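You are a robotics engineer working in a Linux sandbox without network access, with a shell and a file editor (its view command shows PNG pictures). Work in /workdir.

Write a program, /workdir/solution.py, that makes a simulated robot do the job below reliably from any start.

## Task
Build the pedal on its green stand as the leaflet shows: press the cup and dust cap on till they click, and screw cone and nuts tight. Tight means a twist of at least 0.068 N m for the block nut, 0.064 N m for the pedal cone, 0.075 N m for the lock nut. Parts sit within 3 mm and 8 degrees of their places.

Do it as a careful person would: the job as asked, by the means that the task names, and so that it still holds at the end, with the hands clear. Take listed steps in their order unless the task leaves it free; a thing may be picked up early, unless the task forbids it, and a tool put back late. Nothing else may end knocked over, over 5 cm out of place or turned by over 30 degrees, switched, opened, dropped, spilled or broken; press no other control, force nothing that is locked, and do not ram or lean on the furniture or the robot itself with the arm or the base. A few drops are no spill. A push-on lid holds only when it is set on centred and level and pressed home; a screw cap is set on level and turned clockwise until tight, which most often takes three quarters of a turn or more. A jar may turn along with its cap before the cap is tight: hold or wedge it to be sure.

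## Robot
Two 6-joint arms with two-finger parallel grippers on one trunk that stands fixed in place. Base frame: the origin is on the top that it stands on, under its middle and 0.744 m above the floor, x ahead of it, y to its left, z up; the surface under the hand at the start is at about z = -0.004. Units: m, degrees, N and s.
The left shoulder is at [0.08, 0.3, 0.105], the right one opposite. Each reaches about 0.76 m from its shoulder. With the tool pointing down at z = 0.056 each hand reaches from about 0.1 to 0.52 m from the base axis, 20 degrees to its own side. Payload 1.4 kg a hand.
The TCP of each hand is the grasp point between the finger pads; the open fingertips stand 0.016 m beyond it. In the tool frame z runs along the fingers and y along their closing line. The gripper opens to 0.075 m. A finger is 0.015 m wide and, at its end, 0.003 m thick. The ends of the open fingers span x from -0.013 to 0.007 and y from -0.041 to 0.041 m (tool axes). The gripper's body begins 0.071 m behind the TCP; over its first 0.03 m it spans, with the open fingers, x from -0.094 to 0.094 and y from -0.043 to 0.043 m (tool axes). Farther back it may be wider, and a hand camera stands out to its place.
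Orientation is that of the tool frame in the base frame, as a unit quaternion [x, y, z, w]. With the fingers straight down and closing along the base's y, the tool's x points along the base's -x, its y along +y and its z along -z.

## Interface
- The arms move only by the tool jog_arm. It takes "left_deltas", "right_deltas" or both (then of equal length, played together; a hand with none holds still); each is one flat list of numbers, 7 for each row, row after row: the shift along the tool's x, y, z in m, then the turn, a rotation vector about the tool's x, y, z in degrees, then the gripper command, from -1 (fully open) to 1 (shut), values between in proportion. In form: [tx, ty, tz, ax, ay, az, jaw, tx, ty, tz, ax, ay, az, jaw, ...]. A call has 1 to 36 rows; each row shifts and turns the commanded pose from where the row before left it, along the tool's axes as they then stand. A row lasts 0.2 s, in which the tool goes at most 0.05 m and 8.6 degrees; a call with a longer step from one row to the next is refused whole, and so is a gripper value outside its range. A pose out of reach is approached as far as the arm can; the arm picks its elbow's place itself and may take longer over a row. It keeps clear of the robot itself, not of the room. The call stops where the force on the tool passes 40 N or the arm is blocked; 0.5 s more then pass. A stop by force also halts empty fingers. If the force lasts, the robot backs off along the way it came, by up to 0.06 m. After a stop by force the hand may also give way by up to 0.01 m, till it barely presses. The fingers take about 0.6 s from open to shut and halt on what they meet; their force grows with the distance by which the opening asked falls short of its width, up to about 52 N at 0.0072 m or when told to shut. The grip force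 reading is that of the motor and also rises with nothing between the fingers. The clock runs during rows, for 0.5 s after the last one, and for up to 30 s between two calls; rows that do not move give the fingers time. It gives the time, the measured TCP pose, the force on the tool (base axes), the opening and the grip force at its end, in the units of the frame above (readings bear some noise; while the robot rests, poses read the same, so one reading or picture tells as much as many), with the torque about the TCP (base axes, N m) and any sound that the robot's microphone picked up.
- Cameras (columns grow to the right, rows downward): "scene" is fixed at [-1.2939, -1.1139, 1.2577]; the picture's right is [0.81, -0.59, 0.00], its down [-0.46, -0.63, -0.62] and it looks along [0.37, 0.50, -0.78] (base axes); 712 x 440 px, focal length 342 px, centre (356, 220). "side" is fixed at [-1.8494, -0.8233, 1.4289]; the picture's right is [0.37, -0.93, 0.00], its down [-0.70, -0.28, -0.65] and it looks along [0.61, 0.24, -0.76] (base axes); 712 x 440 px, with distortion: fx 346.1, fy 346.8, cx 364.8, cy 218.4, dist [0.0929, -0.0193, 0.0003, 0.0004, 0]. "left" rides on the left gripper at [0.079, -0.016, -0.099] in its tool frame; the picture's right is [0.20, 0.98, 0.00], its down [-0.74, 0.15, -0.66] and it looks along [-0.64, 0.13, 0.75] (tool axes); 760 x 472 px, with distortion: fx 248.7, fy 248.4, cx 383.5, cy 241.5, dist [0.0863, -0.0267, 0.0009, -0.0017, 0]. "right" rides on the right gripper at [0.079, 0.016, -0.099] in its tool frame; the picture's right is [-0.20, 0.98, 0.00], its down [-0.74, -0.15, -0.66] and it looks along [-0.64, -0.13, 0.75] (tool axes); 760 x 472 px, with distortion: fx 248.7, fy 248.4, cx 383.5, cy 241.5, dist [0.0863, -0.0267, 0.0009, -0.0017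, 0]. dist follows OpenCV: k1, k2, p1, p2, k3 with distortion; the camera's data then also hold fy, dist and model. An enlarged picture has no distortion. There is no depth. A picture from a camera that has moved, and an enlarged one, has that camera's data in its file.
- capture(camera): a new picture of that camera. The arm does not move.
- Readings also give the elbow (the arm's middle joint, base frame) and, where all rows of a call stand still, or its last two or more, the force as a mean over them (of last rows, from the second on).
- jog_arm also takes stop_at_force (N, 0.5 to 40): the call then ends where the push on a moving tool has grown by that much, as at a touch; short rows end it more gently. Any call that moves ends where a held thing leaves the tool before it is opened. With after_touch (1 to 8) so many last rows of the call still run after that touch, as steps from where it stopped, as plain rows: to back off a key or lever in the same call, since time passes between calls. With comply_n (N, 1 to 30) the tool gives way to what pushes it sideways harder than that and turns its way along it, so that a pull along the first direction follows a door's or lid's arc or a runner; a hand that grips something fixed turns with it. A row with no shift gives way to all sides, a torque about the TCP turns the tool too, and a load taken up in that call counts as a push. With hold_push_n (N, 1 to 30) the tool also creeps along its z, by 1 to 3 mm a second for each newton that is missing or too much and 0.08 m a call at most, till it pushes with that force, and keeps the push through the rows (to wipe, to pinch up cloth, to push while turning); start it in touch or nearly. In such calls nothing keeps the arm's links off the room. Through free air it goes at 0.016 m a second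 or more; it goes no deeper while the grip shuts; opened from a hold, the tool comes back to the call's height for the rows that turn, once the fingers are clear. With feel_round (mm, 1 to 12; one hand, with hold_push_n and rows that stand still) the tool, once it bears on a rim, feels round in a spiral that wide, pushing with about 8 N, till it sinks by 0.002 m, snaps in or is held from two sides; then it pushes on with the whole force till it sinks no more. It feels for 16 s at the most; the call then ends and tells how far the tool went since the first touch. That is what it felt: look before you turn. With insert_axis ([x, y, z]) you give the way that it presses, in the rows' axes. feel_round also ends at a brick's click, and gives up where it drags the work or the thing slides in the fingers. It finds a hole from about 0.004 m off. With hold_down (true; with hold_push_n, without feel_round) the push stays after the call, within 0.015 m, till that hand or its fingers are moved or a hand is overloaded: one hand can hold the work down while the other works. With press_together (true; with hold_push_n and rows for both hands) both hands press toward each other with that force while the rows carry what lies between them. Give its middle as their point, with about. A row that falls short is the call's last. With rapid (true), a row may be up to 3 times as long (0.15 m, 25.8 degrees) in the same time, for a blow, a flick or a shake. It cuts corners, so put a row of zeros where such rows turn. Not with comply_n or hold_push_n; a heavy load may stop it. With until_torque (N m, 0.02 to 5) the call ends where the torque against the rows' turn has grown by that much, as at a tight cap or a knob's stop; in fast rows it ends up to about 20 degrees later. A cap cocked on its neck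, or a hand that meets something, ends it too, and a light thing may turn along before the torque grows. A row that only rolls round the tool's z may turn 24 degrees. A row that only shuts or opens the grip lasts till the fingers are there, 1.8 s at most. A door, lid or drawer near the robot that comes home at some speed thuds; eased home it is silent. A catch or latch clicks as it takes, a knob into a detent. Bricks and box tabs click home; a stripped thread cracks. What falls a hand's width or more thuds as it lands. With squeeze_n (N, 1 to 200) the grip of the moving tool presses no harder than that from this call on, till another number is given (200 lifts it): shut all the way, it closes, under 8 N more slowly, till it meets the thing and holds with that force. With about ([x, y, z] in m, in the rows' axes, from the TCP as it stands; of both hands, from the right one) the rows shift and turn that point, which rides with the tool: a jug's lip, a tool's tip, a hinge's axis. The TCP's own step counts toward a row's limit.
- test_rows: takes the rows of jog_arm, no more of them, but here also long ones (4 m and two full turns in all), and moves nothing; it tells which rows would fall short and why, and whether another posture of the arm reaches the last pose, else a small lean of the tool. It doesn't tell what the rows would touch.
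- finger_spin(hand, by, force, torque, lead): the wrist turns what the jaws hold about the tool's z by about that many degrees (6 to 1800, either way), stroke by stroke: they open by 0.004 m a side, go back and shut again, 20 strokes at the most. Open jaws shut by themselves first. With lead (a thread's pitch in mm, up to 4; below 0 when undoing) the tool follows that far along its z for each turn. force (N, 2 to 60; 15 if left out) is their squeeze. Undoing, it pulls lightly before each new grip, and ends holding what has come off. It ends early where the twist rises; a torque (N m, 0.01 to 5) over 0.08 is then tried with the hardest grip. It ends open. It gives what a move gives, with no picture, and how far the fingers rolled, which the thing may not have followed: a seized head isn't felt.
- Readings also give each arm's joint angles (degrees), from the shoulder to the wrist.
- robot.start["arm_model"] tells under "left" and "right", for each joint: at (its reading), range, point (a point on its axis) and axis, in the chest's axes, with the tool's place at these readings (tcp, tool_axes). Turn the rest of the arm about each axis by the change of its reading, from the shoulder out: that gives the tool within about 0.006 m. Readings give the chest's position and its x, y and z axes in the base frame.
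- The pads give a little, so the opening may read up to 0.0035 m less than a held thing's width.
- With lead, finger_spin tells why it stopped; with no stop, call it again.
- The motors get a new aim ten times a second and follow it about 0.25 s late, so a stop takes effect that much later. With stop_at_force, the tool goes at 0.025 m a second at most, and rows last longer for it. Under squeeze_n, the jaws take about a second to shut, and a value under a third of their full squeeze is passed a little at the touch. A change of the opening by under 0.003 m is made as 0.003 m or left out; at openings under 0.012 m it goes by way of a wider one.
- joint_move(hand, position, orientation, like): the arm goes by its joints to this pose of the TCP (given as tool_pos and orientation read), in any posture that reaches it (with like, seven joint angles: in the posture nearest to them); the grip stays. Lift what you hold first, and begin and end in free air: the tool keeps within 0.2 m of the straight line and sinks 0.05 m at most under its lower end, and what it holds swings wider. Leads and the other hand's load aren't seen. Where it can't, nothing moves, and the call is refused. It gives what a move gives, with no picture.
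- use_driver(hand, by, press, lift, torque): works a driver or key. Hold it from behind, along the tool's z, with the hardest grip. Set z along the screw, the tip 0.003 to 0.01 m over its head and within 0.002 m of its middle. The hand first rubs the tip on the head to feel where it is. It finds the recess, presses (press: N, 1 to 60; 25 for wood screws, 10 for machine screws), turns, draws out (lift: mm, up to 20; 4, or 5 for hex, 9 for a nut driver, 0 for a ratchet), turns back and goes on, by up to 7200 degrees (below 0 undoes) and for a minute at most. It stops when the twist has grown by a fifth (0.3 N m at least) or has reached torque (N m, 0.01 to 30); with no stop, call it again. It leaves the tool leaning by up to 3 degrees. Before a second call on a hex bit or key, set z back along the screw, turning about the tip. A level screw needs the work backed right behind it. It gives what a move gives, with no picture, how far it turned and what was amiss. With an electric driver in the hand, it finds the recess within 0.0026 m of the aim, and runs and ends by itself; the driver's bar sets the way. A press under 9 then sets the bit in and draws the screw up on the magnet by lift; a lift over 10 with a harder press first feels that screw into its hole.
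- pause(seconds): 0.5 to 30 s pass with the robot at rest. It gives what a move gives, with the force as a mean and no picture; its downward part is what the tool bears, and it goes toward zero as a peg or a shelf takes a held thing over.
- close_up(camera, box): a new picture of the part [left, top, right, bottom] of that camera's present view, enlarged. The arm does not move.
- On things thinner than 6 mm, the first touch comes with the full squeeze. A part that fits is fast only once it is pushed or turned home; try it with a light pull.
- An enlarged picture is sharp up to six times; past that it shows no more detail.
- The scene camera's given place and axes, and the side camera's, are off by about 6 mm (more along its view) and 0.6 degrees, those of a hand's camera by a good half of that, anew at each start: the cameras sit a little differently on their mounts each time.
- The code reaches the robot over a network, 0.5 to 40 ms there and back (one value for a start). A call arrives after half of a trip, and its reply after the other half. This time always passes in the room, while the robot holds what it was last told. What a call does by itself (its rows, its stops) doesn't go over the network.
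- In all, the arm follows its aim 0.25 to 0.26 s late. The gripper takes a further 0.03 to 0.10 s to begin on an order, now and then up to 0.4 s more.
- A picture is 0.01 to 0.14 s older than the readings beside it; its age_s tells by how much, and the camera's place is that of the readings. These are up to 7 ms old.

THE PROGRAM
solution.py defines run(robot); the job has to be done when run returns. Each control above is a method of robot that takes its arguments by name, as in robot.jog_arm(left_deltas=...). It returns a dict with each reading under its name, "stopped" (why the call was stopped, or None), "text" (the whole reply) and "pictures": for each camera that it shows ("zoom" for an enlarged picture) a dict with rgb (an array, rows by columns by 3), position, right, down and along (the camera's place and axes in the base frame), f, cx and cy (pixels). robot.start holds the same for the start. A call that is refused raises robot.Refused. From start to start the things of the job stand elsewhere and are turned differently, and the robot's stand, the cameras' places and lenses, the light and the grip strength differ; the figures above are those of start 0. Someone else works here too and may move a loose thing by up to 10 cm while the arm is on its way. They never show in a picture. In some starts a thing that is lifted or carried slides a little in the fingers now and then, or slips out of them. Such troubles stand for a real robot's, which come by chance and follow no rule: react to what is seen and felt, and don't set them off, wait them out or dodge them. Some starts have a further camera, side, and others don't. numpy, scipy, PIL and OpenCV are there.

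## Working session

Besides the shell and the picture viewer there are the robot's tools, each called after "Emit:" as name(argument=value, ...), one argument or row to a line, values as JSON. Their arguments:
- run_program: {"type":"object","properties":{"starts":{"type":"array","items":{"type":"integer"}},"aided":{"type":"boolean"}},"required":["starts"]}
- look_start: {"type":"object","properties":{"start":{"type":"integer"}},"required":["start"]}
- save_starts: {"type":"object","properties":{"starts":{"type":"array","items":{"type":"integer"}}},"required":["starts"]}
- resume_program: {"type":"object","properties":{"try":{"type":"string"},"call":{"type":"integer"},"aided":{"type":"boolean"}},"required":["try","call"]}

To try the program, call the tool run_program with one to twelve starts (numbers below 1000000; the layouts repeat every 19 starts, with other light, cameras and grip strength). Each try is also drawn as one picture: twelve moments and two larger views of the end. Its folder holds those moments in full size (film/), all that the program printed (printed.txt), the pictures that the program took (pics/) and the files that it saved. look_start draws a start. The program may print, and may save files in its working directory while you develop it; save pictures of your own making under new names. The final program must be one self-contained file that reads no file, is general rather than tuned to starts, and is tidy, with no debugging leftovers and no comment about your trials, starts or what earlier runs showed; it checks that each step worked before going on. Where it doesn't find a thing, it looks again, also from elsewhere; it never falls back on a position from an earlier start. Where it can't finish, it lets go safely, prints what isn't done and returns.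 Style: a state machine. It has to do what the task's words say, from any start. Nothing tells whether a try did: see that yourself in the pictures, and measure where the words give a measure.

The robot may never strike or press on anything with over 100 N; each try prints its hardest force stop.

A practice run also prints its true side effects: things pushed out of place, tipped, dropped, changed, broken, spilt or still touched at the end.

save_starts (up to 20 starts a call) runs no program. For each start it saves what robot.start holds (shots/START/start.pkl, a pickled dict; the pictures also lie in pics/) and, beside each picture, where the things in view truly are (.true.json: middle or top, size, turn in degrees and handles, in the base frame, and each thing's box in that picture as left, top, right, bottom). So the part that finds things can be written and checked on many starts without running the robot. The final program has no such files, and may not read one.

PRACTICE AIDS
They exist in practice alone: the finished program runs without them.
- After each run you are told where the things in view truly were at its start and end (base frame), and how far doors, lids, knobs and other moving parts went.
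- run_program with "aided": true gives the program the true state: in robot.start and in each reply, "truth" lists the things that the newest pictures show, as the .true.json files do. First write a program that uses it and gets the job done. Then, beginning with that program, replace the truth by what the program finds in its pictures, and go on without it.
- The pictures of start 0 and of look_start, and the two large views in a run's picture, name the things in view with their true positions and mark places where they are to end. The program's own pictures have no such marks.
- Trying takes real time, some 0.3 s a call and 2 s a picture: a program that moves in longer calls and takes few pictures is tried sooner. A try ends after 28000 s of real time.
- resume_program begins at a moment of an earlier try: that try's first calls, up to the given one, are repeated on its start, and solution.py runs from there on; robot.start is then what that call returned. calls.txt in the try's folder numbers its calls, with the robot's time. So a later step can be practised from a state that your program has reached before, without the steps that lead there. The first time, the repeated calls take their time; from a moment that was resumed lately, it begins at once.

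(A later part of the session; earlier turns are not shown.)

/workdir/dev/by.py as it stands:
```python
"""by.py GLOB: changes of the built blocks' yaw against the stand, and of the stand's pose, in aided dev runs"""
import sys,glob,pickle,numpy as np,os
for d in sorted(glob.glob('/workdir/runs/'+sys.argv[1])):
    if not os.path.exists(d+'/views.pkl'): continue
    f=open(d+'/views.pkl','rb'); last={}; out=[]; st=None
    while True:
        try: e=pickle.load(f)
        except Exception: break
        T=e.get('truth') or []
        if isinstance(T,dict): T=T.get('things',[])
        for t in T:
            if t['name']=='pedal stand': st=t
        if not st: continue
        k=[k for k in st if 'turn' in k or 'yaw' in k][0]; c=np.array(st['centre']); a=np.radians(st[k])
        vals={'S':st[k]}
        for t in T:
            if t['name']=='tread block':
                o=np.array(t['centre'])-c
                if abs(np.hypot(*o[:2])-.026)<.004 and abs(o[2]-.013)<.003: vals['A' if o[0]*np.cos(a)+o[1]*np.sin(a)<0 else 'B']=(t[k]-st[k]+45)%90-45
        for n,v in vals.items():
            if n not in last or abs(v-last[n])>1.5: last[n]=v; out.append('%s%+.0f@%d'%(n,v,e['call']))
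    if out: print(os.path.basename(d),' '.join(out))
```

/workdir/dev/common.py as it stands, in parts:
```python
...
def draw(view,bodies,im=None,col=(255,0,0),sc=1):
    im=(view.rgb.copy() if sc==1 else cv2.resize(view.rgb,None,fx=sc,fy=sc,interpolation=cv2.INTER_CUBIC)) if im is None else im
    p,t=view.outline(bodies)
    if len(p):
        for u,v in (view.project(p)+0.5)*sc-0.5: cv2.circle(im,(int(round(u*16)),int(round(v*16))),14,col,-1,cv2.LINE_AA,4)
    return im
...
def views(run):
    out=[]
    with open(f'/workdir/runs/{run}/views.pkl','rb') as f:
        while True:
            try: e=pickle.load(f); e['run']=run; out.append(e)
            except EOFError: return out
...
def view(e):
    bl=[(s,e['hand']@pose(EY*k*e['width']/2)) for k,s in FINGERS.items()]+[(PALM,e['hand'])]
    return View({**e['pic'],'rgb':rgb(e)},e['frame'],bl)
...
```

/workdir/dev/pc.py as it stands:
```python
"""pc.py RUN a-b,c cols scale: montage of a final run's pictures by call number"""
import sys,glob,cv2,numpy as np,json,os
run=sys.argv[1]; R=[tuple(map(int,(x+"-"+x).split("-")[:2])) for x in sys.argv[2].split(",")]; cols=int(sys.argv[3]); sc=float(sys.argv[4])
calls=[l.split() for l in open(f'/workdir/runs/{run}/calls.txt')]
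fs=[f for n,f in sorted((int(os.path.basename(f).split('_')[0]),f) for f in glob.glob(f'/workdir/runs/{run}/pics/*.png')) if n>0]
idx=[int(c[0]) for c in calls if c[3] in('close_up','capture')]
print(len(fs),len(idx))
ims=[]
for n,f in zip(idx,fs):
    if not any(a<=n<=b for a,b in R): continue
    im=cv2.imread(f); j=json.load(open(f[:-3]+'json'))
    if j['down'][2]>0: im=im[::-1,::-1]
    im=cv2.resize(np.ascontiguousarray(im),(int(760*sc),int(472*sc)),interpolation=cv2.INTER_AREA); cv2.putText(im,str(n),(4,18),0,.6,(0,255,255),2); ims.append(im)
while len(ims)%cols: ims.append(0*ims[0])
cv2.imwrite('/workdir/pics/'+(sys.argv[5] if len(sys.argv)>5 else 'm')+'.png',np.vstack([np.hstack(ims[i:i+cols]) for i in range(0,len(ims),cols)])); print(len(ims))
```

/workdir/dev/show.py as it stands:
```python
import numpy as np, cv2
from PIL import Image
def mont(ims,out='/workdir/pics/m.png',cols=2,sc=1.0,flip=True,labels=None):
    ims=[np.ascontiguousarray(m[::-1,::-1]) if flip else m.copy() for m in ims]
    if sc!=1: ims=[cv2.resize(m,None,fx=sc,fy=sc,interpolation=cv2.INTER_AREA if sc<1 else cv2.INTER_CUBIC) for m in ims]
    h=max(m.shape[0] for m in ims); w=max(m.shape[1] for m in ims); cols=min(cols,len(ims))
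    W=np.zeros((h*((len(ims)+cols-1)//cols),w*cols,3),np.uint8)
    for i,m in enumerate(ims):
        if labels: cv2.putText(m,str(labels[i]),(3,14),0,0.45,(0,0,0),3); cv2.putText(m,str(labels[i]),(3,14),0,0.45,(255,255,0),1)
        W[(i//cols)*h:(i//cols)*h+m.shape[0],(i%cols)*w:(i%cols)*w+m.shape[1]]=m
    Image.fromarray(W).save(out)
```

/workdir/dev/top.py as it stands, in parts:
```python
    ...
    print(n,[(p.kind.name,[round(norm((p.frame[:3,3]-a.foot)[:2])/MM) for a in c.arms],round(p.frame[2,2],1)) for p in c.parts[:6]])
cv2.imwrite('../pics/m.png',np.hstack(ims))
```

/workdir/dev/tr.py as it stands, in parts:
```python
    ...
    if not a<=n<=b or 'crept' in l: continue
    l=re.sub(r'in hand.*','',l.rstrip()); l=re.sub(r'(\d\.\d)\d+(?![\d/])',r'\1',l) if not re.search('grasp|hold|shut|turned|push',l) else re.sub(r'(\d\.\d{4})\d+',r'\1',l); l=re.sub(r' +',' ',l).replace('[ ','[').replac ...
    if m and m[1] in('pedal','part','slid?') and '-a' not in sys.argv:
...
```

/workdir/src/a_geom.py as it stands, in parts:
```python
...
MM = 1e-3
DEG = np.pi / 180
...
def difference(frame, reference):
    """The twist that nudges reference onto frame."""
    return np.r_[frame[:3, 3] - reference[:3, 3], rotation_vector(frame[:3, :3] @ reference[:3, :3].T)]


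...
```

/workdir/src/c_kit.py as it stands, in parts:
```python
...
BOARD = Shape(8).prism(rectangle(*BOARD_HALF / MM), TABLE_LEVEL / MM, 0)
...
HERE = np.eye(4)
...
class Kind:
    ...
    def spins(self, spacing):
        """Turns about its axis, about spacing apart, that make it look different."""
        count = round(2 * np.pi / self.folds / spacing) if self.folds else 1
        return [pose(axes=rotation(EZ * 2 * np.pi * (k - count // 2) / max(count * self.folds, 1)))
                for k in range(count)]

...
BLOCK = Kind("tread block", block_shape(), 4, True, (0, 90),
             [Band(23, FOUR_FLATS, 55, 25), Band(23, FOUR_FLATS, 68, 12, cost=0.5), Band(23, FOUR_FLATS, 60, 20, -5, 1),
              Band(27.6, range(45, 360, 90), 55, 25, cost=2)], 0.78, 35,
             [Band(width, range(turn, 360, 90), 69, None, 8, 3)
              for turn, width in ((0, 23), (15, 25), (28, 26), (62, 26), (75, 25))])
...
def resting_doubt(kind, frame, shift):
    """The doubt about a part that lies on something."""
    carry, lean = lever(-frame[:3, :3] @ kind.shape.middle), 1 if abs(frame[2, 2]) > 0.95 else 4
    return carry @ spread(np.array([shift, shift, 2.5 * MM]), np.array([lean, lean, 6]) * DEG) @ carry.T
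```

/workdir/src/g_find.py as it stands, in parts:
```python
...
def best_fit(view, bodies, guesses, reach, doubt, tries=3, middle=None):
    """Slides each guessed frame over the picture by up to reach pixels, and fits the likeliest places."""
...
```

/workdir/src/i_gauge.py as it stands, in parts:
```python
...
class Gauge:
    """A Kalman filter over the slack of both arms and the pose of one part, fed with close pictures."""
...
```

```bash
cd /workdir && grep -E "SETBACK|short|turning|grasp|!!|FOUND|NEXT" runs/041_start236/log.txt | sed -e 's/  */ /g' | cut -c1-250; grep -B6 "not where it was" runs/041_start236/log.txt | cut -c1-150
```

```text
 FOUND washer [110.52 -40.08 8.66] [-0. -0. 1.]
 FOUND lock nut [169.78 -40.64 10.55] [-0. -0. 1.]
 FOUND end plate [-152.34 -44.67 5.76] [ 0.01 -0.01 1. ]
 FOUND barrel [-114.36 52.83 42.58] [ 0.01 -0. 1. ]
 FOUND ball cage [170.17 52.05 13.54] [-0.01 -0. 1. ]
 FOUND cone [230.67 51.65 11.39] [ 0. -0. 1.]
 FOUND cup [111.31 52.15 4.06] [ 0.02 -0.01 1. ]
 FOUND block nut [-242.54 -19.13 6.9 ] [0.02 0. 1. ]
 FOUND tread block [-184.39 4.2 38.54] [0.01 0. 1. ]
 FOUND tread block [ -73.32 -130.52 -0.15] [ 1. -0. -0.]
 FOUND dust cap [307.18 52.5 -2.72] [-0.01 0.02 1. ]
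 FOUND block nut [-254.62 -19.19 9.84] [0.02 0. 1. ]
 grasp right [ 0.22 0.31 0.18 -4.41 0.54 -2.06] width 0.0169 0.0175 28.7
[275 434s 474w 120c p93] == NEXT_STEP barrel
 short [ 26.77 59.48 27.02 49.94 126.08 35.01] [ 26.33 60.59 22.6 52.39 125.3 35.86]
[280 459s 500w 131c p93] SETBACK PICK Setback('the left arm has fallen short')
 short [ 8.41 56.91 23.7 49.91 41.29 -41.57] [ 8.28 54.4 27.52 47.53 42.25 -40.7 ]
[289 489s 529w 142c p93] SETBACK PICK Setback('the left arm has fallen short')
 grasp left [ 2.04 2.53 -3.56 -2.26 2.26 1.13] width 0.0224 0.023 31.0
[404 624s 714w 167c p125] == NEXT_STEP tread block
[411 654s 750w 187c p127] SETBACK PICK Setback('the tread block is not where it was')
 FOUND tread block [-335.83 -41.22 2.97] [-0.96 0.29 0.02]
[428 686s 803w 216c p134] SETBACK PICK Impasse('no arm can take the tread block')
 FOUND tread block [-334.44 -43.86 3.65] [-0.96 0.29 0.02]
 grasp left [-3.42 -1.21 -1.85 -1.52 0.65 1.13] width 0.0251 0.025 29.5
 grasp right [ 0.2 0.01 -0.17 0.22 -0.72 0.84] width 0.0219 0.023 31.5
[583 937s 1213w 403c p187] SETBACK PUT_ON Setback('the tread block does not slide down')
[640 1002s 1310w 413c p205] == NEXT_STEP tread block
[640 1002s 1316w 418c p205] SETBACK PICK Impasse('no arm can take the end plate')
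 FOUND end plate [-157.56 -43.06 10.47] [ 0.01 -0. 1. ]
 grasp left [ 0.12 -1.07 -1.53 1.52 -0.31 0.22] width 0.0175 0.0184 14.8
[801 1196s 1599w 453c p251] == NEXT_STEP end plate
 short [13.55 69.41 17.58 43.38 86.84 -5.48] [13.8 65.92 25.29 39.77 87.47 -4.51]
[807 1219s 1618w 461c p251] SETBACK PICK Setback('the left arm has fallen short')
[817 1245s 1641w 470c p253] SETBACK PICK Setback('the block nut has moved')
 short [ 25.89 27.12 60.18 78.34 84.57 -24.57] [13.59 63.32 17.33 44.63 87.16 -4.98]
[825 1254s 1646w 470c p253] SETBACK RECOVER Setback('the left arm has fallen short')
[835 1290s 1677w 484c p254] SETBACK PICK Setback('the left arm cannot reach')
[839 1294s 1692w 496c p254] SETBACK PICK Impasse('no arm can take the block nut')
 FOUND block nut [-241.42 -70.55 8.19] [0.01 0. 1. ]
 FOUND block nut [-241.77 -19.64 7.16] [0.01 0. 1. ]
 grasp left [ 0.04 0.23 0.87 1.2 0.44 -0.36] width 0.0095 0.01 16.2
 turning left lean 28.000000000000007 192.4313279328131 45.00000000000002
[980 1506s 1894w 533c p295] SETBACK FIX Setback('the left arm cannot reach')
 turning left lean 36.00000000000001 197.43132793281308 35.00000000000001
[1091 1652s 2116w 546c p314] SETBACK FIX Setback('the fingers are not on the block nut')
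 turning left lean 36.00000000000001 197.3613161059516 34.999999999999986
[1168 1756s 2291w 556c p327] SETBACK FIX Setback('the fingers are not on the block nut')
 turning left lean 28.000000000000007 192.35896230638642 45.0
[1181 1780s 2314w 560c p330] SETBACK FIX Setback('the left arm cannot reach')
 turning left lean 36.00000000000001 197.3589623063864 34.999999999999986
  at [-26.02  -0.11  55.59] lean [0.24 0.37] yaw 90.7 in hand [-26.02  -0.11  55.59] [0.   0.01 1.  ]
[404 624s 714w 167c p125] == NEXT_STEP tread block
[404 624s 714w 167c p125] == DECIDE tread block
[404 624s 714w 167c p125] == PICK tread block
   part  125 left 0.24/224 [-0.5  5.4 -0. ]
   part  126 left 0.31/215 [ 0.7  8.3 -0.3]
[411 654s 750w 187c p127] SETBACK PICK Setback('the tread block is not where it was')
```

```bash
cd /workdir && sed -n '/^class Planner/,/def handing/p' src/j_plan.py; sed -n '/def stack/,/def turning/p;/def pressing/,$p' src/j_plan.py
```

```text
class Planner:
    """Finds grips, and poses for them, that the arms reach with room to spare."""
    MARGIN = 4.5 * DEG
    HOVER = 22 * MM
    LEANS = (35, 27, 42, 18, 50, 60, 70, 80, 90, 8, -5, -20)
    ODD_LEANS = (-35, -50, -65, -80, -100, -115, -125, -135, -150, -165, 180, 165, 150, 135, 125, 115, 105)
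    MEETING_RANGE = (0, -40, 45, -60, 35, -105), (100, 50, 150, 75, 145, 105)

    def __init__(self, cell):
        self.cell = cell
        self.postures = cell.random.uniform(*self.MEETING_RANGE, (15000, 6)) * DEG
        self.daring = False  # whether plans may use up most of that room

    def strain(self, arm, angles):
        """How awkward a posture is; after a setback also how far it is out of favour, by chance."""
        near_limit = max(0.0, 1 - arm.real.margin(angles) / (12 * DEG))
        stretched = np.interp(angles[2] / DEG, (0, 32, 48, 57), (5, 1.2, 0.16, 0))
        whim = 0.15 * min(self.cell.setbacks, 3) * self.cell.random.random()
        return near_limit + stretched + 0.25 * (angles[4] - np.pi / 2) ** 2 + 0.15 * angles[5] ** 2 + whim

    def crowding(self, arm, angles, hand, opening, without=()):
        """How close a posture comes to things, or None if it is too close."""
        camera, least = (CAMERA_CASE, 2.5) if self.daring else (CAMERA_ROOM, 8)
        bodies, links = arm.hand_bodies(hand, opening, camera), arm.link_bodies(angles)
        floor, furniture, small = self.cell.floor, self.cell.furniture, self.cell.small_things(without)
        return tightness((bodies[:2], floor, 0, 1), (bodies[:2], small, 0.8, 5), (bodies[:2], furniture, least / 2, 12),
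                         (bodies[2:], floor + small + self.cell.plinths, least, 20), (bodies, links[:1], 15, 30),
                         (bodies[2:] + links, furniture, least + 4, 30), (links[1:], floor + small, least + 4, 25),
                         (bodies + links[1:], arm.twin.link_bodies(arm.PARKED)[:1], 30, 70))

    def descent(self, arm, grip, place, opening, rises, without=(), way=EZ):
        """The way to a place from the farthest of rises (least, most) that the arm can make."""
        hand = grip.hand(place)
        angles = below = arm.reach(hand)
        cost = 0.0
        for rise in np.unique(np.r_[np.arange(0, rises[1], 12 * MM), rises]):
            raised = shifted(hand, rise * way)
            higher = None if angles is None else arm.reach(raised, angles)
            crowding = None if higher is None else self.crowding(arm, higher, raised, opening, without)
            if crowding is None:
                if rise <= rises[0]:
                    return None
                cost += 6 * (rises[1] - rise)
                break
            angles, cost = higher, max(cost, crowding + self.strain(arm, higher))
        return Descent(arm, grip, place, opening, angles, below, cost + grip.cost, way)

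    def easiest(self, arm, options, work_out, enough=3):
        """The best descent for the (grip, place) options, of which those with easy postures are tried first."""
        postures = [(arm.reach(grip.hand(place)), grip, place) for grip, place in options]
        postures = sorted((p for p in postures if p[0] is not None), key=lambda p: self.strain(arm, p[0]))
        return cheapest(itertools.islice(filter(None, (work_out(grip, place) for _, grip, place in postures)), enough))

    def picking(self, arm, part, grip, place, skew=0.0):
        """The way down to a part that lies at place, or that is to lie there."""
        def work_out(variant, _):
            for spare in (22, 14, 8):
                opening = min(grip.width + spare * MM + part.kind.height * abs(np.sin(skew)), arm.WIDEST)
                descent = self.descent(arm, variant, place, opening, (least, max(least, 115 * MM)), [part])
                if descent:
                    eye = (descent.hand @ arm.mount)[:3, 3] + 20 * MM * EZ
                    unseen = hidden(apply(place, part.shape.corners), eye, self.cell.things([part])[2:], 0).mean()
                    awry = abs(skew) + max(0.0, abs(descent.hand[2, 1]) - 0.1) + max(0.0, descent.hand[2, 2] + 0.45)
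                    return replace(descent, cost=descent.cost + 2 * unseen + (22 - spare) / 20 + 3 * awry, skew=skew)
            return None

        place = skewed(part, place, skew)
        least = 175 * MM - place[2, 3] if apply(place, part.shape.corners)[:, 2].min() > 50 * MM else 35 * MM
        hands = [(variant, variant.hand(place)) for variant in variants(part.kind, grip)]
        slant, tilt = np.array((30, 76) if self.daring else (12, 62)) * DEG
        return self.easiest(arm, [(variant, place) for variant, hand in hands
                                  if abs(hand[2, 1]) < np.sin(slant) and hand[2, 2] < -np.cos(tilt)], work_out)

    def forgiving(self, descent):
        """Whether the start of a descent stays within reach if the part turns a little between the pads."""
        hand = descent.arm.real.forward(descent.above)
        pivoted = [turned(hand, hand[:3, 1] * turn * DEG, apply(hand, PAD)) for turn in (-7, 7)]
        return all(descent.arm.reach(each, descent.above) is not None for each in pivoted)

    def placing(self, arm, step, grip, part):
        """The way down the step's rod or spindle, as far as the fingers can go along."""
        def work_out(_, place):
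            for drop in np.unique(np.minimum([0, 2, 4, 7, 10, 15], max(0, step.mouths[-1] - 3 - step.rest))) * MM:
                rise = step.mouths[0] * MM + self.HOVER - place[2, 3] - drop
                descent = self.descent(arm, grip, shifted(place, drop * EZ), grip.width + 5 * MM, (rise, rise), [part])
                if descent:
                    descent.cost += drop / (60 * MM if step.kind.thin else 8 * MM) + 0.5 * (not self.forgiving(descent))
                    return descent
            return None

        folds = step.kind.folds if step.kind.keyed else 24
        return self.easiest(arm, [(grip, step.frame(step.rest * MM, 2 * np.pi * k / folds)) for k in range(folds)],
                            work_out, 2)

    def delivering(self, part, step):
        """The way onto the pedal for a part that is held; one that swivels may come to it aslant."""
        turns = np.array([0, -10, 10, -20, 20, -30, 30] if part.kind.swivels else [0]) * DEG
        held = (Grip(turned(part.frame, EY * turn, part.frame[:3, 3]), part.band) for turn in turns)
        return next(filter(None, (self.placing(part.holder, step, grip, part) for grip in held)), None)

    def building(self, part, step):
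        """The (arm, grip) pairs that can build a part in, with the cost of that in the grip; the best first."""
        descents = filter(None, (self.placing(arm, step, grip, part)
                                 for arm in self.cell.arms for grip in grips(part.kind.bands, self.LEANS)))
        return [(d.arm, Grip(d.grip.frame, d.grip.band, d.cost)) for d in sorted(descents, key=lambda d: d.cost)]

    def direct(self, part, place, building):
        """The best descent to a part with one of the grips in which it can be built in."""
        best = None
        for arm, grip in building:
            if best is None or grip.cost + 0.3 < best.cost:
                best = cheapest([best, self.picking(arm, part, grip, place)])
        return best

    def meeting(self, giver, part, held, grip):
        """(How tight it is, the way of approach in the giver's hand) if one hand is to take what the other holds."""
        hand, cost = grip.hand(held.frame), 0.0
        mine = giver.hand_bodies(HERE, held.width) + giver.hand_bodies(HERE, held.width + 12 * MM)
        way, retreat = parting_way(hand, HERE), parting_way(HERE, hand)
        for gap, spare in (*((-gap * retreat, 0) for gap in (0, 10, 30)), *((gap * way, 18) for gap in (0, 8, 20, 45))):
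            theirs = giver.twin.hand_bodies(shifted(hand, gap * MM), grip.width + spare * MM)
            tight = tightness((theirs[:2], mine[:2] + mine[4:6], 2, 8), (theirs[2:], mine[2:6], 12, 40),
                              (theirs[:2], mine[2:4], 12, 30))
            if tight is None:
                return None
            cost = max(cost, tight)
        unseen = hidden(apply(held.frame, part.shape.corners), (hand @ giver.twin.mount)[:3, 3], mine[:4], 0).mean()
        return cost + 2 * unseen, way

    def handing(self, giver, part, held, building):
    def stack(self, step):
        """The parts that the fingertips come close to, by design, while they fix a part."""
        return [part for part in self.cell.parts if part.step and (part.step.x == step.x or part.kind is PLATE)]

    def fixing(self, arm, part, grip, azimuth):
        """The way down to a part on the pedal for open fingers that lean toward azimuth."""
        place = part.step.held_at(part.frame[2, 3], azimuth)
        rise = 180 * MM - apply(grip.hand(place), TIP_CORNERS)[:, 2].min()
        return self.descent(arm, grip, place, around(grip), (rise, rise), self.stack(part.step))

    def pressing(self, part):
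    def pressing(self, part):
        def work_out(grip, place):
        def work_out(grip, place):
            return self.fixing(arm, part, grip, heading(place[:3, 0]))
            return self.fixing(arm, part, grip, heading(place[:3, 0]))


        hold, found = part.step.hold, []
        hold, found = part.step.hold, []
        for arm, lean in itertools.product(self.cell.arms, np.array([12, 20, 28, 36, 45]) * DEG):
        for arm, lean in itertools.product(self.cell.arms, np.array([12, 20, 28, 36, 45]) * DEG):
            options = [(grip_at(hold, hold.lowest * MM, lean, 2 * lean), part.step.frame(part.frame[2, 3], turn * DEG))
            options = [(grip_at(hold, hold.lowest * MM, lean, 2 * lean), part.step.frame(part.frame[2, 3], turn * DEG))
                       for turn in ALL_ROUND]
                       for turn in ALL_ROUND]
            found.append(self.easiest(arm, options, work_out))
            found.append(self.easiest(arm, options, work_out))
        return cheapest(found)
        return cheapest(found)


    def turning(self, part):
    def turning(self, part):
        """The best (descent to a nut, angle through which the hand can swing, half of it to either side)."""
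        step, choices = part.step, []
        flanks = apply(step.frame(), np.array([(0, 3.5, 5), (0, -3.5, 5)]) * MM)
        for arm, lean in itertools.product(self.cell.arms, np.array([14, 21, 28, 36, 45]) * DEG):
            grip, arc = grip_at(step.hold, step.hold.lowest * MM, lean), []
            for azimuth in heading(-arm.foot) + np.arange(-90, 91, 5) * DEG:
                angles = arm.reach(grip.hand(shifted(step.held_at(part.frame[2, 3], azimuth), 3 * MM * EZ)))
                lowest, crowding = grip.hand(step.held_at(0, azimuth)), None
                if arm.real.margin(angles) > self.MARGIN:
                    crowding = self.crowding(arm, angles, lowest, around(grip), self.stack(step))
                arc = [] if crowding is None else [*arc, (azimuth, crowding + 0.3 * self.strain(arm, angles))]
                shown = not STAND.hides(flanks, (lowest @ arm.mount)[:3, 3], 0).any()
                for first in range(len(arc) - 5 if shown or not step.x else 0):
                    span, worst = azimuth - arc[first][0], max(cost for _, cost in arc[first:])
                    choices.append((worst + 3 / span + lean, arm, grip, azimuth, span))
        for _, arm, grip, azimuth, span in sorted(choices, key=lambda choice: choice[0]):
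            descent = self.fixing(arm, part, grip, azimuth - span / 2)
            if descent:
                return descent, span
        return None, 0.0
```

```bash
cd /workdir && awk '/turning/{n++} n>=1' runs/041_start236/log.txt | grep -E "turning|shut|turned|load|SETBACK|  at |moved|pedal|part |test_rows" | sed -e 's/lean \[.*yaw/yaw/; s/in hand.*//; s/  */ /g; s/enough [0-9.]* //; s/ left / /; s/load.*slack/sl/' | awk '/turned|pedal|part/{printf "%s",$0; next} /shut/{printf "%s |",$0; next} {print}' | cut -c1-200 | head -75; python3 dev/pc.py 041_start236 975-1190 8 0.26 m1
```

```text
 turning lean 28.000000000000007 192.4313279328131 45.00000000000002
 pedal 294 0.70/458 [-8.1 3.2 0.7] part 294 0.80/96 [-2.5 0.7 -2.9] at [-25.97 0.18 142.52] yaw -40.7 
[980 1506s 1894w 533c p295] SETBACK FIX Setback('the arm cannot reach')
 pedal 296 0.70/425 [-1.9 0.3 -0.7] part 296 0.83/110 [-2. 0.6 -1.7] at [-26.19 0.33 142.48] yaw -41.0 
 turning lean 36.00000000000001 197.43132793281308 35.00000000000001
 pedal 297 0.68/410 [-1.9 1.2 1.4] part 297 0.74/115 [-0.7 0.2 -0.1] at [-26.03 0.1 142.67] yaw -41.2 
 pedal 298 0.65/338 [ 1.6 -1.6 -1.7] part 298 0.70/91 [-0.1 0.2 0.2] at [-26.02 0.08 142.8 ] yaw -40.6 
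 pedal 299 0.67/342 [-1.4 -1. -0.7] part 299 0.64/84 [-0.3 0. -0.1] at [-26.01 0.02 142.88] yaw -41.2 
 pedal 300 0.74/390 [-0.8 -1.1 0.9] part 300 0.68/110 [-0.5 0.1 0. ] at [-26.01 0.01 143.03] yaw -43.7 
 pedal 301 0.63/373 [-1.7 3.2 -1.3] part 301 0.78/187 [-2. -0.3 -0.9] at [-26.06 0.16 142.86] yaw -41.2 
 pedal 302 0.62/332 [-1. -0.6 -0.5] part 302 0.79/181 [-2.4 -0.6 -0.9] at [-26.07 0.15 142.92] yaw -41.3 
 shut 197 0.0108 10.2  | turned 180 0.0108 10.3 0.11 sl [ 1.42 -1.51 0.11 0.7 -0.22 0.24] pad [-25.67 -2.47 150.03]
 turned 162 0.0108 10.7 0.11 sl [ 1.42 -1.51 0.11 0.7 -0.22 0.24] pad [-25.61 -2.23 149.94]
 pedal 303 0.62/334 [ 0.4 -0.8 0.2] part 303 0.76/200 [-1.3 -0.1 -0.4] at [-26.07 0.14 142.81] yaw -16.8 
 shut 197 0.0097 8.2  | turned 180 0.0097 9.0 0.06 sl [ 0.56 -1. -0.45 0.73 -0.28 0.23] pad [-26.56 -2.25 149.73]
 turned 162 0.0097 9.0 0.07 sl [ 0.56 -1. -0.45 0.73 -0.28 0.23] pad [-26.23 -1.67 149.81]
 pedal 304 0.75/338 [-0.8 0.5 -0.6] part 304 0.77/200 [-1.7 -0.8 -0.7] at [-26.01 0.01 142.83] yaw -47.9 
 shut 197 0.0106 15.6  | turned 180 0.0106 15.0 0.11 sl [ 1.44 -1.3 0.17 0.51 -0.29 -0.02] pad [-27.44 -2.15 149.11]
 turned 162 0.0104 15.1 0.09 sl [ 1.44 -1.3 0.17 0.51 -0.29 -0.02] pad [-27.24 -1.67 148.77]
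 pedal 305 0.75/331 [-0.2 -0.2 0.1] part 305 0.80/200 [-1.2 -0.3 -0.6] at [-26.03 0.08 142.62] yaw -27.2 
 shut 197 0.0095 11.4  | turned 162 0.0097 11.8 0.21333333333333335 sl [ 1.48 -1.06 -0.12 0.38 -0.42 -0.23] pad [-21.32 -3.59 151.71]
 pedal 306 0.74/333 [ 0.5 -0.2 -0.2] part 306 0.78/199 [-1.3 -0.5 -0.5] at [-26.03 0.04 142.59] yaw -47.1 
 shut 197 0.0106 16.0  | turned 162 0.0106 16.1 0.08 sl [ 1.13 -0.78 0.13 0.21 -0.42 -0.17] pad [-25.25 -1.81 148.51]
 pedal 307 0.62/333 [-0.5 0. -0.1] part 307 0.79/200 [-1.1 -0.6 -0.7] at [-25.98 -0.05 142.41] yaw -26.3 
 shut 197 0.0104 10.0  | turned 162 0.0091 27.4 0.12 sl [ 2.17 -0.36 0.61 0.11 -0.21 -0.49] pad [-27.41 -0.56 149.12]
 pedal 308 0.64/379 [0.5 0.8 0.7] part 308 0.78/199 [-0.8 -0.6 -0.4] at [-25.97 -0.09 142.4 ] yaw -47.3 
 shut 197 0.0106 18.9  | turned 162 0.0106 18.5 0.08 sl [ 2.7 -0.58 0.59 -0. 0.01 -0.49] pad [-23.07 -2.51 148.96]
 pedal 309 0.63/383 [0.8 0.3 0.7] part 309 0.79/200 [-0.8 -0.8 -0.5] at [-25.95 -0.11 142.43] yaw -81.3 
 pedal 310 0.66/381 [ 1.8 -2.4 1.5] part 310 0.69/163 [0.9 0.8 0.3] at [-26.04 0.2 142.23] yaw -79.1 
 shut 189 0.0091 42.0  | turned 162 0.0089 41.1 0.12 sl [ 1.11 2.1 -0.9 0.22 -0.07 -0.62] pad [-28.08 1.48 150.08]
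 pedal 311 0.68/374 [-0.7 3.5 -1.1] part 311 0.77/199 [-1.5 -0.5 -0.7] at [-26.01 0.01 142.27] yaw -106.9 
 shut 197 0.0106 15.6  | turned 162 0.0106 14.9 0.1 sl [ 2.02 -1. 0.28 -0.13 -0.24 -0.78] pad [-22.44 -3.32 153.07]
 pedal 312 0.65/333 [0.6 0. 0.2] part 312 0.79/200 [-1.4 -0.6 -0.5] at [-26. -0.03 142.33] yaw -82.7 
 shut 197 0.0097 11.6  | turned 162 0.0097 11.6 0.11 sl [ 1.99 -0.73 0.48 -0.17 -0.09 -0.7 ] pad [-24.04 -2.06 148.26]
 pedal 313 0.65/350 [0.9 0.2 0.4] part 313 0.76/197 [-1.2 -0.9 -0.6] at [-25.98 -0.06 142.39] yaw -106.0 
 shut 197 0.0 26.6  |[1091 1652s 2116w 546c p314] SETBACK FIX Setback('the fingers are not on the block nut')
 pedal 315 0.63/438 [-6.6 2.5 0.8] part 315 0.80/142 [-2.8 -1.6 -2.5] at [-26.19 -0.36 141.89] yaw -110.7 
 turning lean 36.00000000000001 197.3613161059516 34.999999999999986
 pedal 316 0.69/330 [-3.1 2.6 -0.5] part 316 0.75/109 [-2.6 -0.6 -2.1] at [-26. -0.2 142.01] yaw -110.6 
 pedal 317 0.70/427 [ 0. -1.4 0.7] part 317 0.76/94 [-1.9 -0.5 -1.2] at [-26.01 -0.24 142.19] yaw -109.9 
 pedal 318 0.65/396 [4.5 0.1 0.6] part 318 0.71/80 [-0.4 -0.2 0.1] at [-26.01 -0.09 142.43] yaw -110.6 
 pedal 319 0.74/386 [ 0.4 -1.9 1.3] part 319 0.67/107 [ 1.1 -0.4 0.6] at [-26. -0.03 142.45] yaw -114.2 
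 pedal 320 0.75/362 [-0.1 2.7 -0.9] part 320 0.76/199 [-1.9 -0.7 -0.8] at [-26.01 0. 142.52] yaw -109.9 
 pedal 321 0.76/382 [0.8 0.5 0.4] part 321 0.76/198 [-1.4 -0.5 -0.7] at [-26.01 0.01 142.43] yaw -109.6 
 shut 197 0.0104 19.5  | turned 180 0.0104 19.6 0.1 sl [ 0.94 -1.13 0.68 -0. 0.09 0.37] pad [-23.43 -2.8 148.54]
 turned 162 0.0103 18.1 0.13 sl [ 0.94 -1.13 0.68 -0. 0.09 0.37] pad [-24.21 -2.75 148.59]
 pedal 322 0.68/380 [ 0.8 -0.4 0.5] part 322 0.78/199 [-1.7 -0.4 -0.7] at [-26.05 0.12 142.28] yaw -99.4 
 shut 197 0.0106 19.1  | turned 180 0.0106 19.1 0.11 sl [ 0.13 -0.84 0.19 0.28 -0.1 0.33] pad [-26.51 -2.36 149.07]
 turned 162 0.0103 17.6 0.14 sl [ 0.13 -0.84 0.19 0.28 -0.1 0.33] pad [-26.48 -2.09 148.44]
 pedal 323 0.67/356 [ 0.7 -0.2 0.3] part 323 0.79/202 [-0.8 -0.2 -0.3] at [-26.04 0.1 142.15] yaw -124.5 
 shut 197 0.0095 14.3  | turned 180 0.0097 13.9 0.08 sl [-0.69 -0.87 -0.17 0.43 -0.13 0.41] pad [-24.82 -2.42 150.57]
 turned 162 0.0095 13.7 0.1 sl [-0.69 -0.87 -0.17 0.43 -0.13 0.41] pad [-24.97 -2.72 150.41]
 pedal 324 0.71/330 [-0.8 0.3 -0.2] part 324 0.78/191 [-2. -0.8 -0.9] at [-26.02 0.03 142.11] yaw -106.1 
 shut 197 0.0106 17.1  | turned 162 0.0103 15.5 0.12 sl [ 0.2 -1.17 0.13 0.53 -0.13 0.4 ] pad [-24.64 -2.8 148.55]
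 pedal 325 0.74/328 [-0.7 0.2 -0. ] part 325 0.79/186 [-2.2 -0.9 -1.1] at [-26.01 -0.01 142.05] yaw -105.9 
 shut 197 0.0106 16.4  | turned 162 0.0106 15.7 0.1 sl [ 1.28 -1.08 0.42 0.46 -0.17 0.37] pad [-25.38 -2.15 149.75]
 pedal 326 0.73/367 [ 0.4 -0.2 0.3] part 326 0.77/188 [-1.3 -0.8 -0.6] at [-26. -0.01 142.04] yaw -139.5 
 shut 197 0.0 0.4  |[1168 1756s 2291w 556c p327] SETBACK FIX Setback('the fingers are not on the block nut')
 stand moved 0.7012820873285226 [ 0.22 0.62 0. 0. 0. -0.13]
 pedal 328 0.76/214 [ 0. 0.7 -0.6] part 328 0.81/177 [-2.5 1. -1.5] at [-26.21 -0.18 141.77] yaw -145.1 
 turning lean 28.000000000000007 192.35896230638642 45.0
 pedal 329 0.23/418 [1.7 1.3 1.3] part 329 0.36/178 [-0.1 -2.4 3.7] at [-26. 0. 141.77] yaw -145.1 
[1181 1780s 2314w 560c p330] SETBACK FIX Setback('the arm cannot reach')
 pedal 330 0.22/394 [0.8 1.2 1.2] part 330 0.58/203 [-10.5 2.3 3.4] at [-26.54 0.17 143.85] yaw -149.9 
 turning lean 36.00000000000001 197.3589623063864 34.999999999999986
331 331
40
```

View /workdir/pics/m1.png

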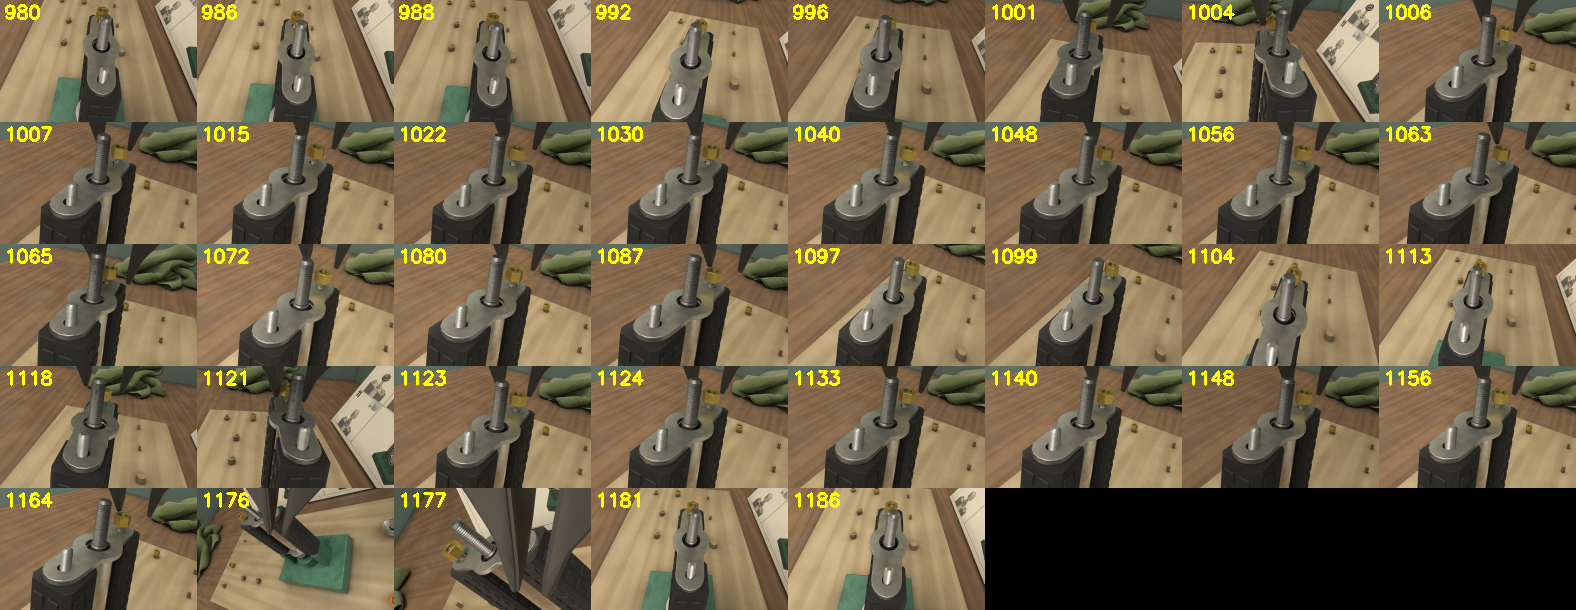

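```bash
cd /workdir
cat dev/ov.py; cat dev/common.py; grep -n "^def block_shape" -A16 src/c_kit.py; grep -n "^BOARD\|^TABLE" src/c_kit.py; grep -n "^def resting_doubt" -A12 src/*.py | cut -d- -f3-
```

```text
"""overlay: ov.py run n n [run n ..] [-raw] [-cCOLS] [-sSCALE]"""
from common import *
KINDS={s.kind.name:s.kind for s in STEPS}
def overlay(e,raw=False,hands=True):
    v=view(e); im=v.rgb.copy()
    if '-g' in sys.argv: im=(255*(im/255.)**.5).astype(np.uint8)
    if raw: return im
    im=draw(v,[(STAND,HERE)],im,(0,255,255))
    for name,F,held in e['parts']:
        if F is not None: im=draw(v,[(KINDS[name].shape,F)],im,(255,0,0) if held else (255,0,255))
    if hands:
        v.blockers=[]
        for hand,w,mount,pts in e['arms']:
            im=draw(v,[(s,hand@pose(EY*k*w/2)) for k,s in FINGERS.items()],im,(255,255,0))
    return im
if __name__=='__main__':
    a=sys.argv[1:]; raw='-raw' in a; cols=2; sc=1; ims=[]
    for x in a:
        if x.startswith('-c'): cols=int(x[2:])
        if x.startswith('-s'): sc=float(x[2:])
    for x in a:
        if x[0]=='-': continue
        if not x.isdigit(): run=x; V={e['n']:e for e in views(x)}; continue
        n=int(x); n=min(k for k in V if k>=n)
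        im=np.ascontiguousarray(overlay(V[n],raw)[::-1,::-1]); im=cv2.resize(im,(int(760*sc),int(472*sc)),interpolation=cv2.INTER_AREA); cv2.putText(im,'%s %d %s'%(run.split('start')[-1],n,V[n]['side'][0]),(4,16),0,.55,(255,60,60),2); ims.append(im)
    while len(ims)%cols: ims.append(0*ims[0])
    cv2.imwrite('/workdir/pics/m.png',np.vstack([np.hstack(ims[i:i+cols]) for i in range(0,len(ims),cols)])[:,:,::-1])
import sys,pickle,time; sys.path.insert(0,'/workdir/src')
import glob,os; exec("from %s import *"%os.path.basename(sorted(glob.glob("/workdir/src/[a-z]_*.py"))[-1])[:-3])
from show import mont
np.set_printoptions(precision=2,suppress=True,linewidth=170)
def camframe(p):
    R=Rotation.from_matrix(np.c_[p['right'],p['down'],p['along']]).as_matrix(); return pose(p['position'],R)
def draw(view,bodies,im=None,col=(255,0,0),sc=1):
    im=(view.rgb.copy() if sc==1 else cv2.resize(view.rgb,None,fx=sc,fy=sc,interpolation=cv2.INTER_CUBIC)) if im is None else im
    p,t=view.outline(bodies)
    if len(p):
        for u,v in (view.project(p)+0.5)*sc-0.5: cv2.circle(im,(int(round(u*16)),int(round(v*16))),14,col,-1,cv2.LINE_AA,4)
    return im
def truthpose(t):
    return pose([*t['centre'][:2],t['foot_top_z'][0]],rotation(EZ*t['yaw']*DEG))
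def views(run):
    out=[]
    with open(f'/workdir/runs/{run}/views.pkl','rb') as f:
        while True:
            try: e=pickle.load(f); e['run']=run; out.append(e)
            except EOFError: return out
_PICS={}
def rgb(e):
    f='/workdir/runs/%s/v%04d.png'%(e['run'],e['n'])
    if not os.path.exists(f):
        if e['run'] not in _PICS: _PICS[e['run']]=sorted((x for x in glob.glob('/workdir/runs/%s/pics/*g'%e['run']) if not os.path.basename(x).startswith('000_')),key=lambda x:int(os.path.basename(x).split('.')[0].split('_')[0]))
        f=_PICS[e['run']][e['n']]
    return np.ascontiguousarray(cv2.imread(f)[:,:,::-1])
def view(e):
    bl=[(s,e['hand']@pose(EY*k*e['width']/2)) for k,s in FINGERS.items()]+[(PALM,e['hand'])]
    return View({**e['pic'],'rgb':rgb(e)},e['frame'],bl)
def crop(im,c,r,size=240):
    M=np.array([[size/2/r,0,size/2-c[0]*size/2/r],[0,size/2/r,size/2-c[1]*size/2/r]]); return cv2.warpAffine(im,M,(size,size),flags=cv2.INTER_CUBIC)
79:def block_shape():
80-    quarters = [rotation(EZ * k * np.pi / 2) for k in range(4)]
81-    shape = Shape(1).prism([(turn @ (11.13, y, 0))[:2] for turn in quarters for y in (-8.4, 8.4)], 0, 80,
82-                           upright_edges=False)
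83-    for turn in quarters[:2]:
84-        shape.solid([turn @ corner for corner in itertools.product((-11.9, 11.9), (-6.85, 6.85), (5, 75))])
85-    treads = (np.linspace(8, 72, 8)[:, None] + np.linspace(-2, 2, 5)).ravel()
86-    shape.ribs = [turn @ (x, y * side, 0) + np.outer(treads, EZ)
87-                  for turn in quarters for x, y in ((11.13, 8.4), (11.9, 6.85)) for side in (-1, 1)]
88-    return shape.ring(2.9, 0).ring(2.9, 80)
89-
90-
91-def plate_shape():
92-    shape = add_plate(Shape(1), 0.15, 2.35)
93-    for (radius, x), z in itertools.product([(2.9, -26), (6.85, 0), (2.9, 26)], (0.15, 2.35)):
94-        shape.ring(radius, z, x)
95-    return shape
67:BOARD_HALF = np.array([280, 110]) * MM
68:TABLE_LEVEL = -12 * MM
69:BOARD = Shape(8).prism(rectangle(*BOARD_HALF / MM), TABLE_LEVEL / MM, 0)
74:TABLE = box_shape((-700, 700), (-500, 400), (-60, -12))
src/c_kit.py:276:def resting_doubt(kind, frame, shift):
    """The doubt about a part that lies on something."""
    carry, lean = lever(-frame[:3, :3] @ kind.shape.middle), 1 if abs(frame[2, 2]) > 0.95 else 4
    return carry @ spread(np.array([shift, shift, 2.5 * MM]), np.array([lean, lean, 6]) * DEG) @ carry.T
```

```bash
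cd /workdir/dev && export PYTHONPATH=.:$PYTHONPATH && grep -E "part  1[234][0-9] " ../runs/041_start236/log.txt | tr -s ' ' | tr '\n' ';'; cat > t236.py <<'E'
from common import *
V={e['n']:e for e in views('041_start236')}
ims=[]
good=[F for name,F,held in V[135]['parts'] if name=='tread block' and F is not None and F[0,3]<-.2][0]
print(good[:3,3]/MM,good[:3,:3])
for n in (125,126,135,136,137,138):
    e=V[n]; v=view(e)
    Fs=[F for name,F,held in e['parts'] if name=='tread block' and F is not None and F[0,3]<-.2]
    if not Fs: continue
    for F in (Fs[0],good)[:2 if n<130 else 1]:
      for bl in ([],[(BOARD,HERE)]):
        v=view(e); v.blockers+=bl
        fit=best_fit(v,[(BLOCK.shape,HERE)],[F@s for s in BLOCK.spins(10*DEG)],60,lambda f:resting_doubt(BLOCK,f,7*MM)+Gauge.SLACK)
        print(n,len(bl),round(fit.score,2),fit.count,difference(fit.frame,F)/np.repeat([MM,DEG],3))
      im=(255*(v.rgb/255.)**.6).astype(np.uint8)
      im=draw(v,[(BLOCK.shape,F)],im,(255,0,255)); im=draw(v,[(BLOCK.shape,fit.frame)],im,(0,255,0)); v.blockers=[]; im=draw(v,[(BOARD,HERE)],im,(255,255,0))
      ims.append(im[::-1,::-1])
ims=ims[:2]+ims[4:6]
cv2.imwrite('../pics/m.png',np.vstack([np.hstack(ims[i:i+2]) for i in (0,2)])[:,:,::-1])
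E
python3 t236.py
```

```text
 part 120 left 0.61/79 [-1. -0.3 -0.2]; part 121 left 0.72/57 [ 1.3 -0.1 0.7]; part 122 right 0.82/58 [ 0.3 -1.5 0.9]; part 123 left 0.89/51 [-2.7 0.2 -1.2]; part 124 right 0.86/147 [-0. -0.2 -0.2]; part 125 left 0.24/224 [-0.5 5.4 -0. ]; part 126 left 0.31/215 [ 0.7 8.3 -0.3]; part 142 left 0.42/208 [ 0.7 -0.7 2.9]; part 143 left 0.53/208 [-7.8 1.9 3.4]; part 144 left 0.47/193 [0.2 1.8 0.6]; part 145 left 0.49/193 [0.9 1.6 0.4]; part 146 left 0.53/189 [-1.5 2. 1.1]; part 147 left 0.58/188 [-1.4 -1.4 -0.2]; part 148 left 0.53/187 [ 0.5 0.5 -0.2]; part 149 left 0.54/187 [-2.4 1. 0.9];Traceback (most recent call last):
  File "/workdir/dev/t236.py", line 4, in <module>
    good=[F for name,F,held in V[135]['parts'] if name=='tread block' and F is not None and F[0,3]<-.2][0]
         ~~~~~~~~~~~~~~~~~~~~~~~~~~~~~~~~~~~~~~~~~~~~~~~~~~~~~~~~~~~~~~~~~~~~~~~~~~~~~~~~~~~~~~~~~~~~~~^^^
IndexError: list index out of range
```

View /workdir/pics/m.png

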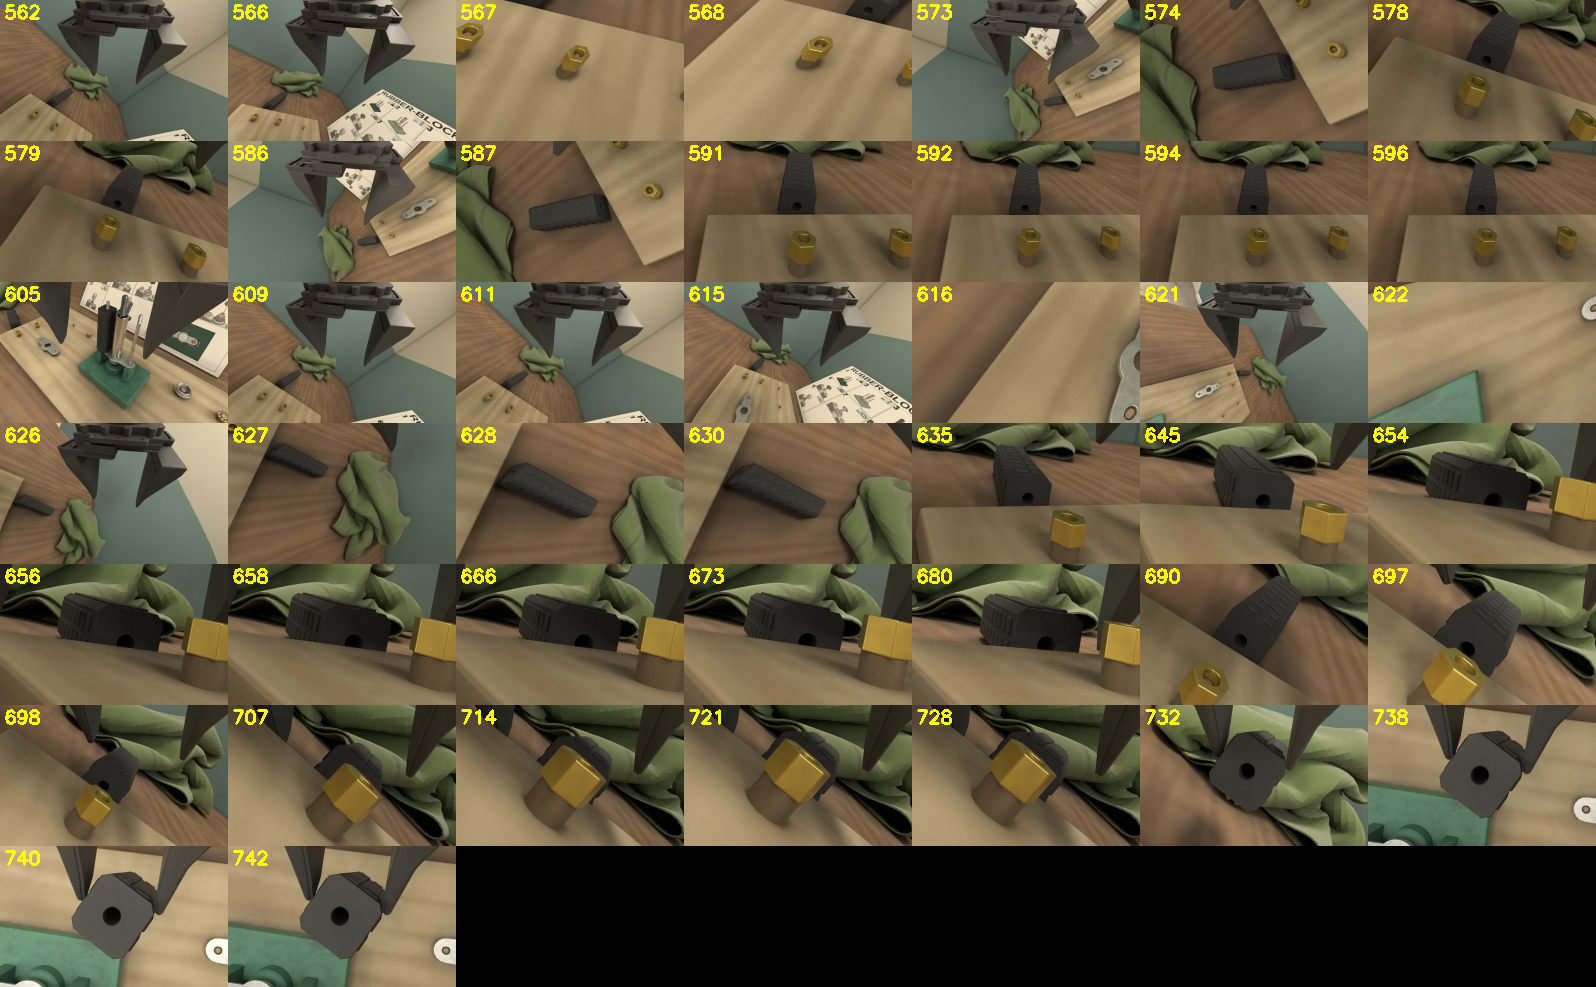

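```bash
cd /workdir/dev && export PYTHONPATH=.:$PYTHONPATH && cat > t236.py <<'E'
from common import *
V={e['n']:e for e in views('041_start236')}
ims=[]
for n in range(142,150):
    e=V[n]
    F=[F for name,F,held in e['parts'] if name=='tread block' and F is not None and F[0,3]<-.2][0]
    for bl in ([],[(BOARD,HERE)]):
        v=view(e); v.blockers+=bl
        fit=best_fit(v,[(BLOCK.shape,HERE)],[F@s for s in BLOCK.spins(10*DEG)],60,lambda f:resting_doubt(BLOCK,f,7*MM)+4*Gauge.SLACK)
        print(n,len(bl),round(fit.score,2),fit.count,difference(fit.frame,F)/np.repeat([MM,DEG],3))
    im=(255*(v.rgb/255.)**.6).astype(np.uint8)
    im=draw(v,[(BLOCK.shape,fit.frame)],im,(0,255,0)); v.blockers=[]; im=draw(v,[(BOARD,HERE)],im,(255,255,0))
    ims.append(im[::-1,::-1][:340,150:650])
ims=ims[:3]
cv2.imwrite('../pics/m.png',np.hstack(ims)[:,:,::-1])
E
python3 t236.py
```

```text
142 0 0.42 208 [ 0.68 -0.53  1.72  1.13  2.15  0.25]
142 1 0.42 208 [ 0.68 -0.53  1.72  1.13  2.15  0.25]
143 0 0.49 208 [-6.88  2.02  0.9   1.43  3.05  0.59]
143 1 0.49 208 [-6.88  2.02  0.9   1.43  3.05  0.59]
144 0 0.51 193 [ 0.84  1.39  1.22 -1.67 -1.41 -0.2 ]
144 1 0.51 193 [ 0.83  1.39  1.22 -1.67 -1.41 -0.21]
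145 0 0.49 193 [ 0.92  1.46  1.08 -1.7  -1.32 -0.15]
145 1 0.49 191 [ 0.93  1.45  1.08 -1.72 -1.3  -0.14]
146 0 0.54 189 [-1.63  1.96  1.28  0.42 -0.53 -0.32]
146 1 0.58 172 [-1.66  1.96  1.28  0.43 -0.53 -0.32]
147 0 0.53 189 [ 2.55 -2.68 -0.46 -5.87  2.02 -0.04]
147 1 0.58 166 [ 2.78 -2.73 -0.46 -5.82  2.   -0.01]
148 0 0.52 187 [-2.05  1.32  0.02  6.35 -1.97  0.21]
148 1 0.59 164 [ 0.49  0.48 -0.18  0.16 -0.05 -0.  ]
149 0 0.56 182 [ 4.86 -0.21  0.9  -0.2  -0.12  1.5 ]
149 1 0.61 167 [-0.48  0.58  0.66 -2.2   0.94  0.26]
```

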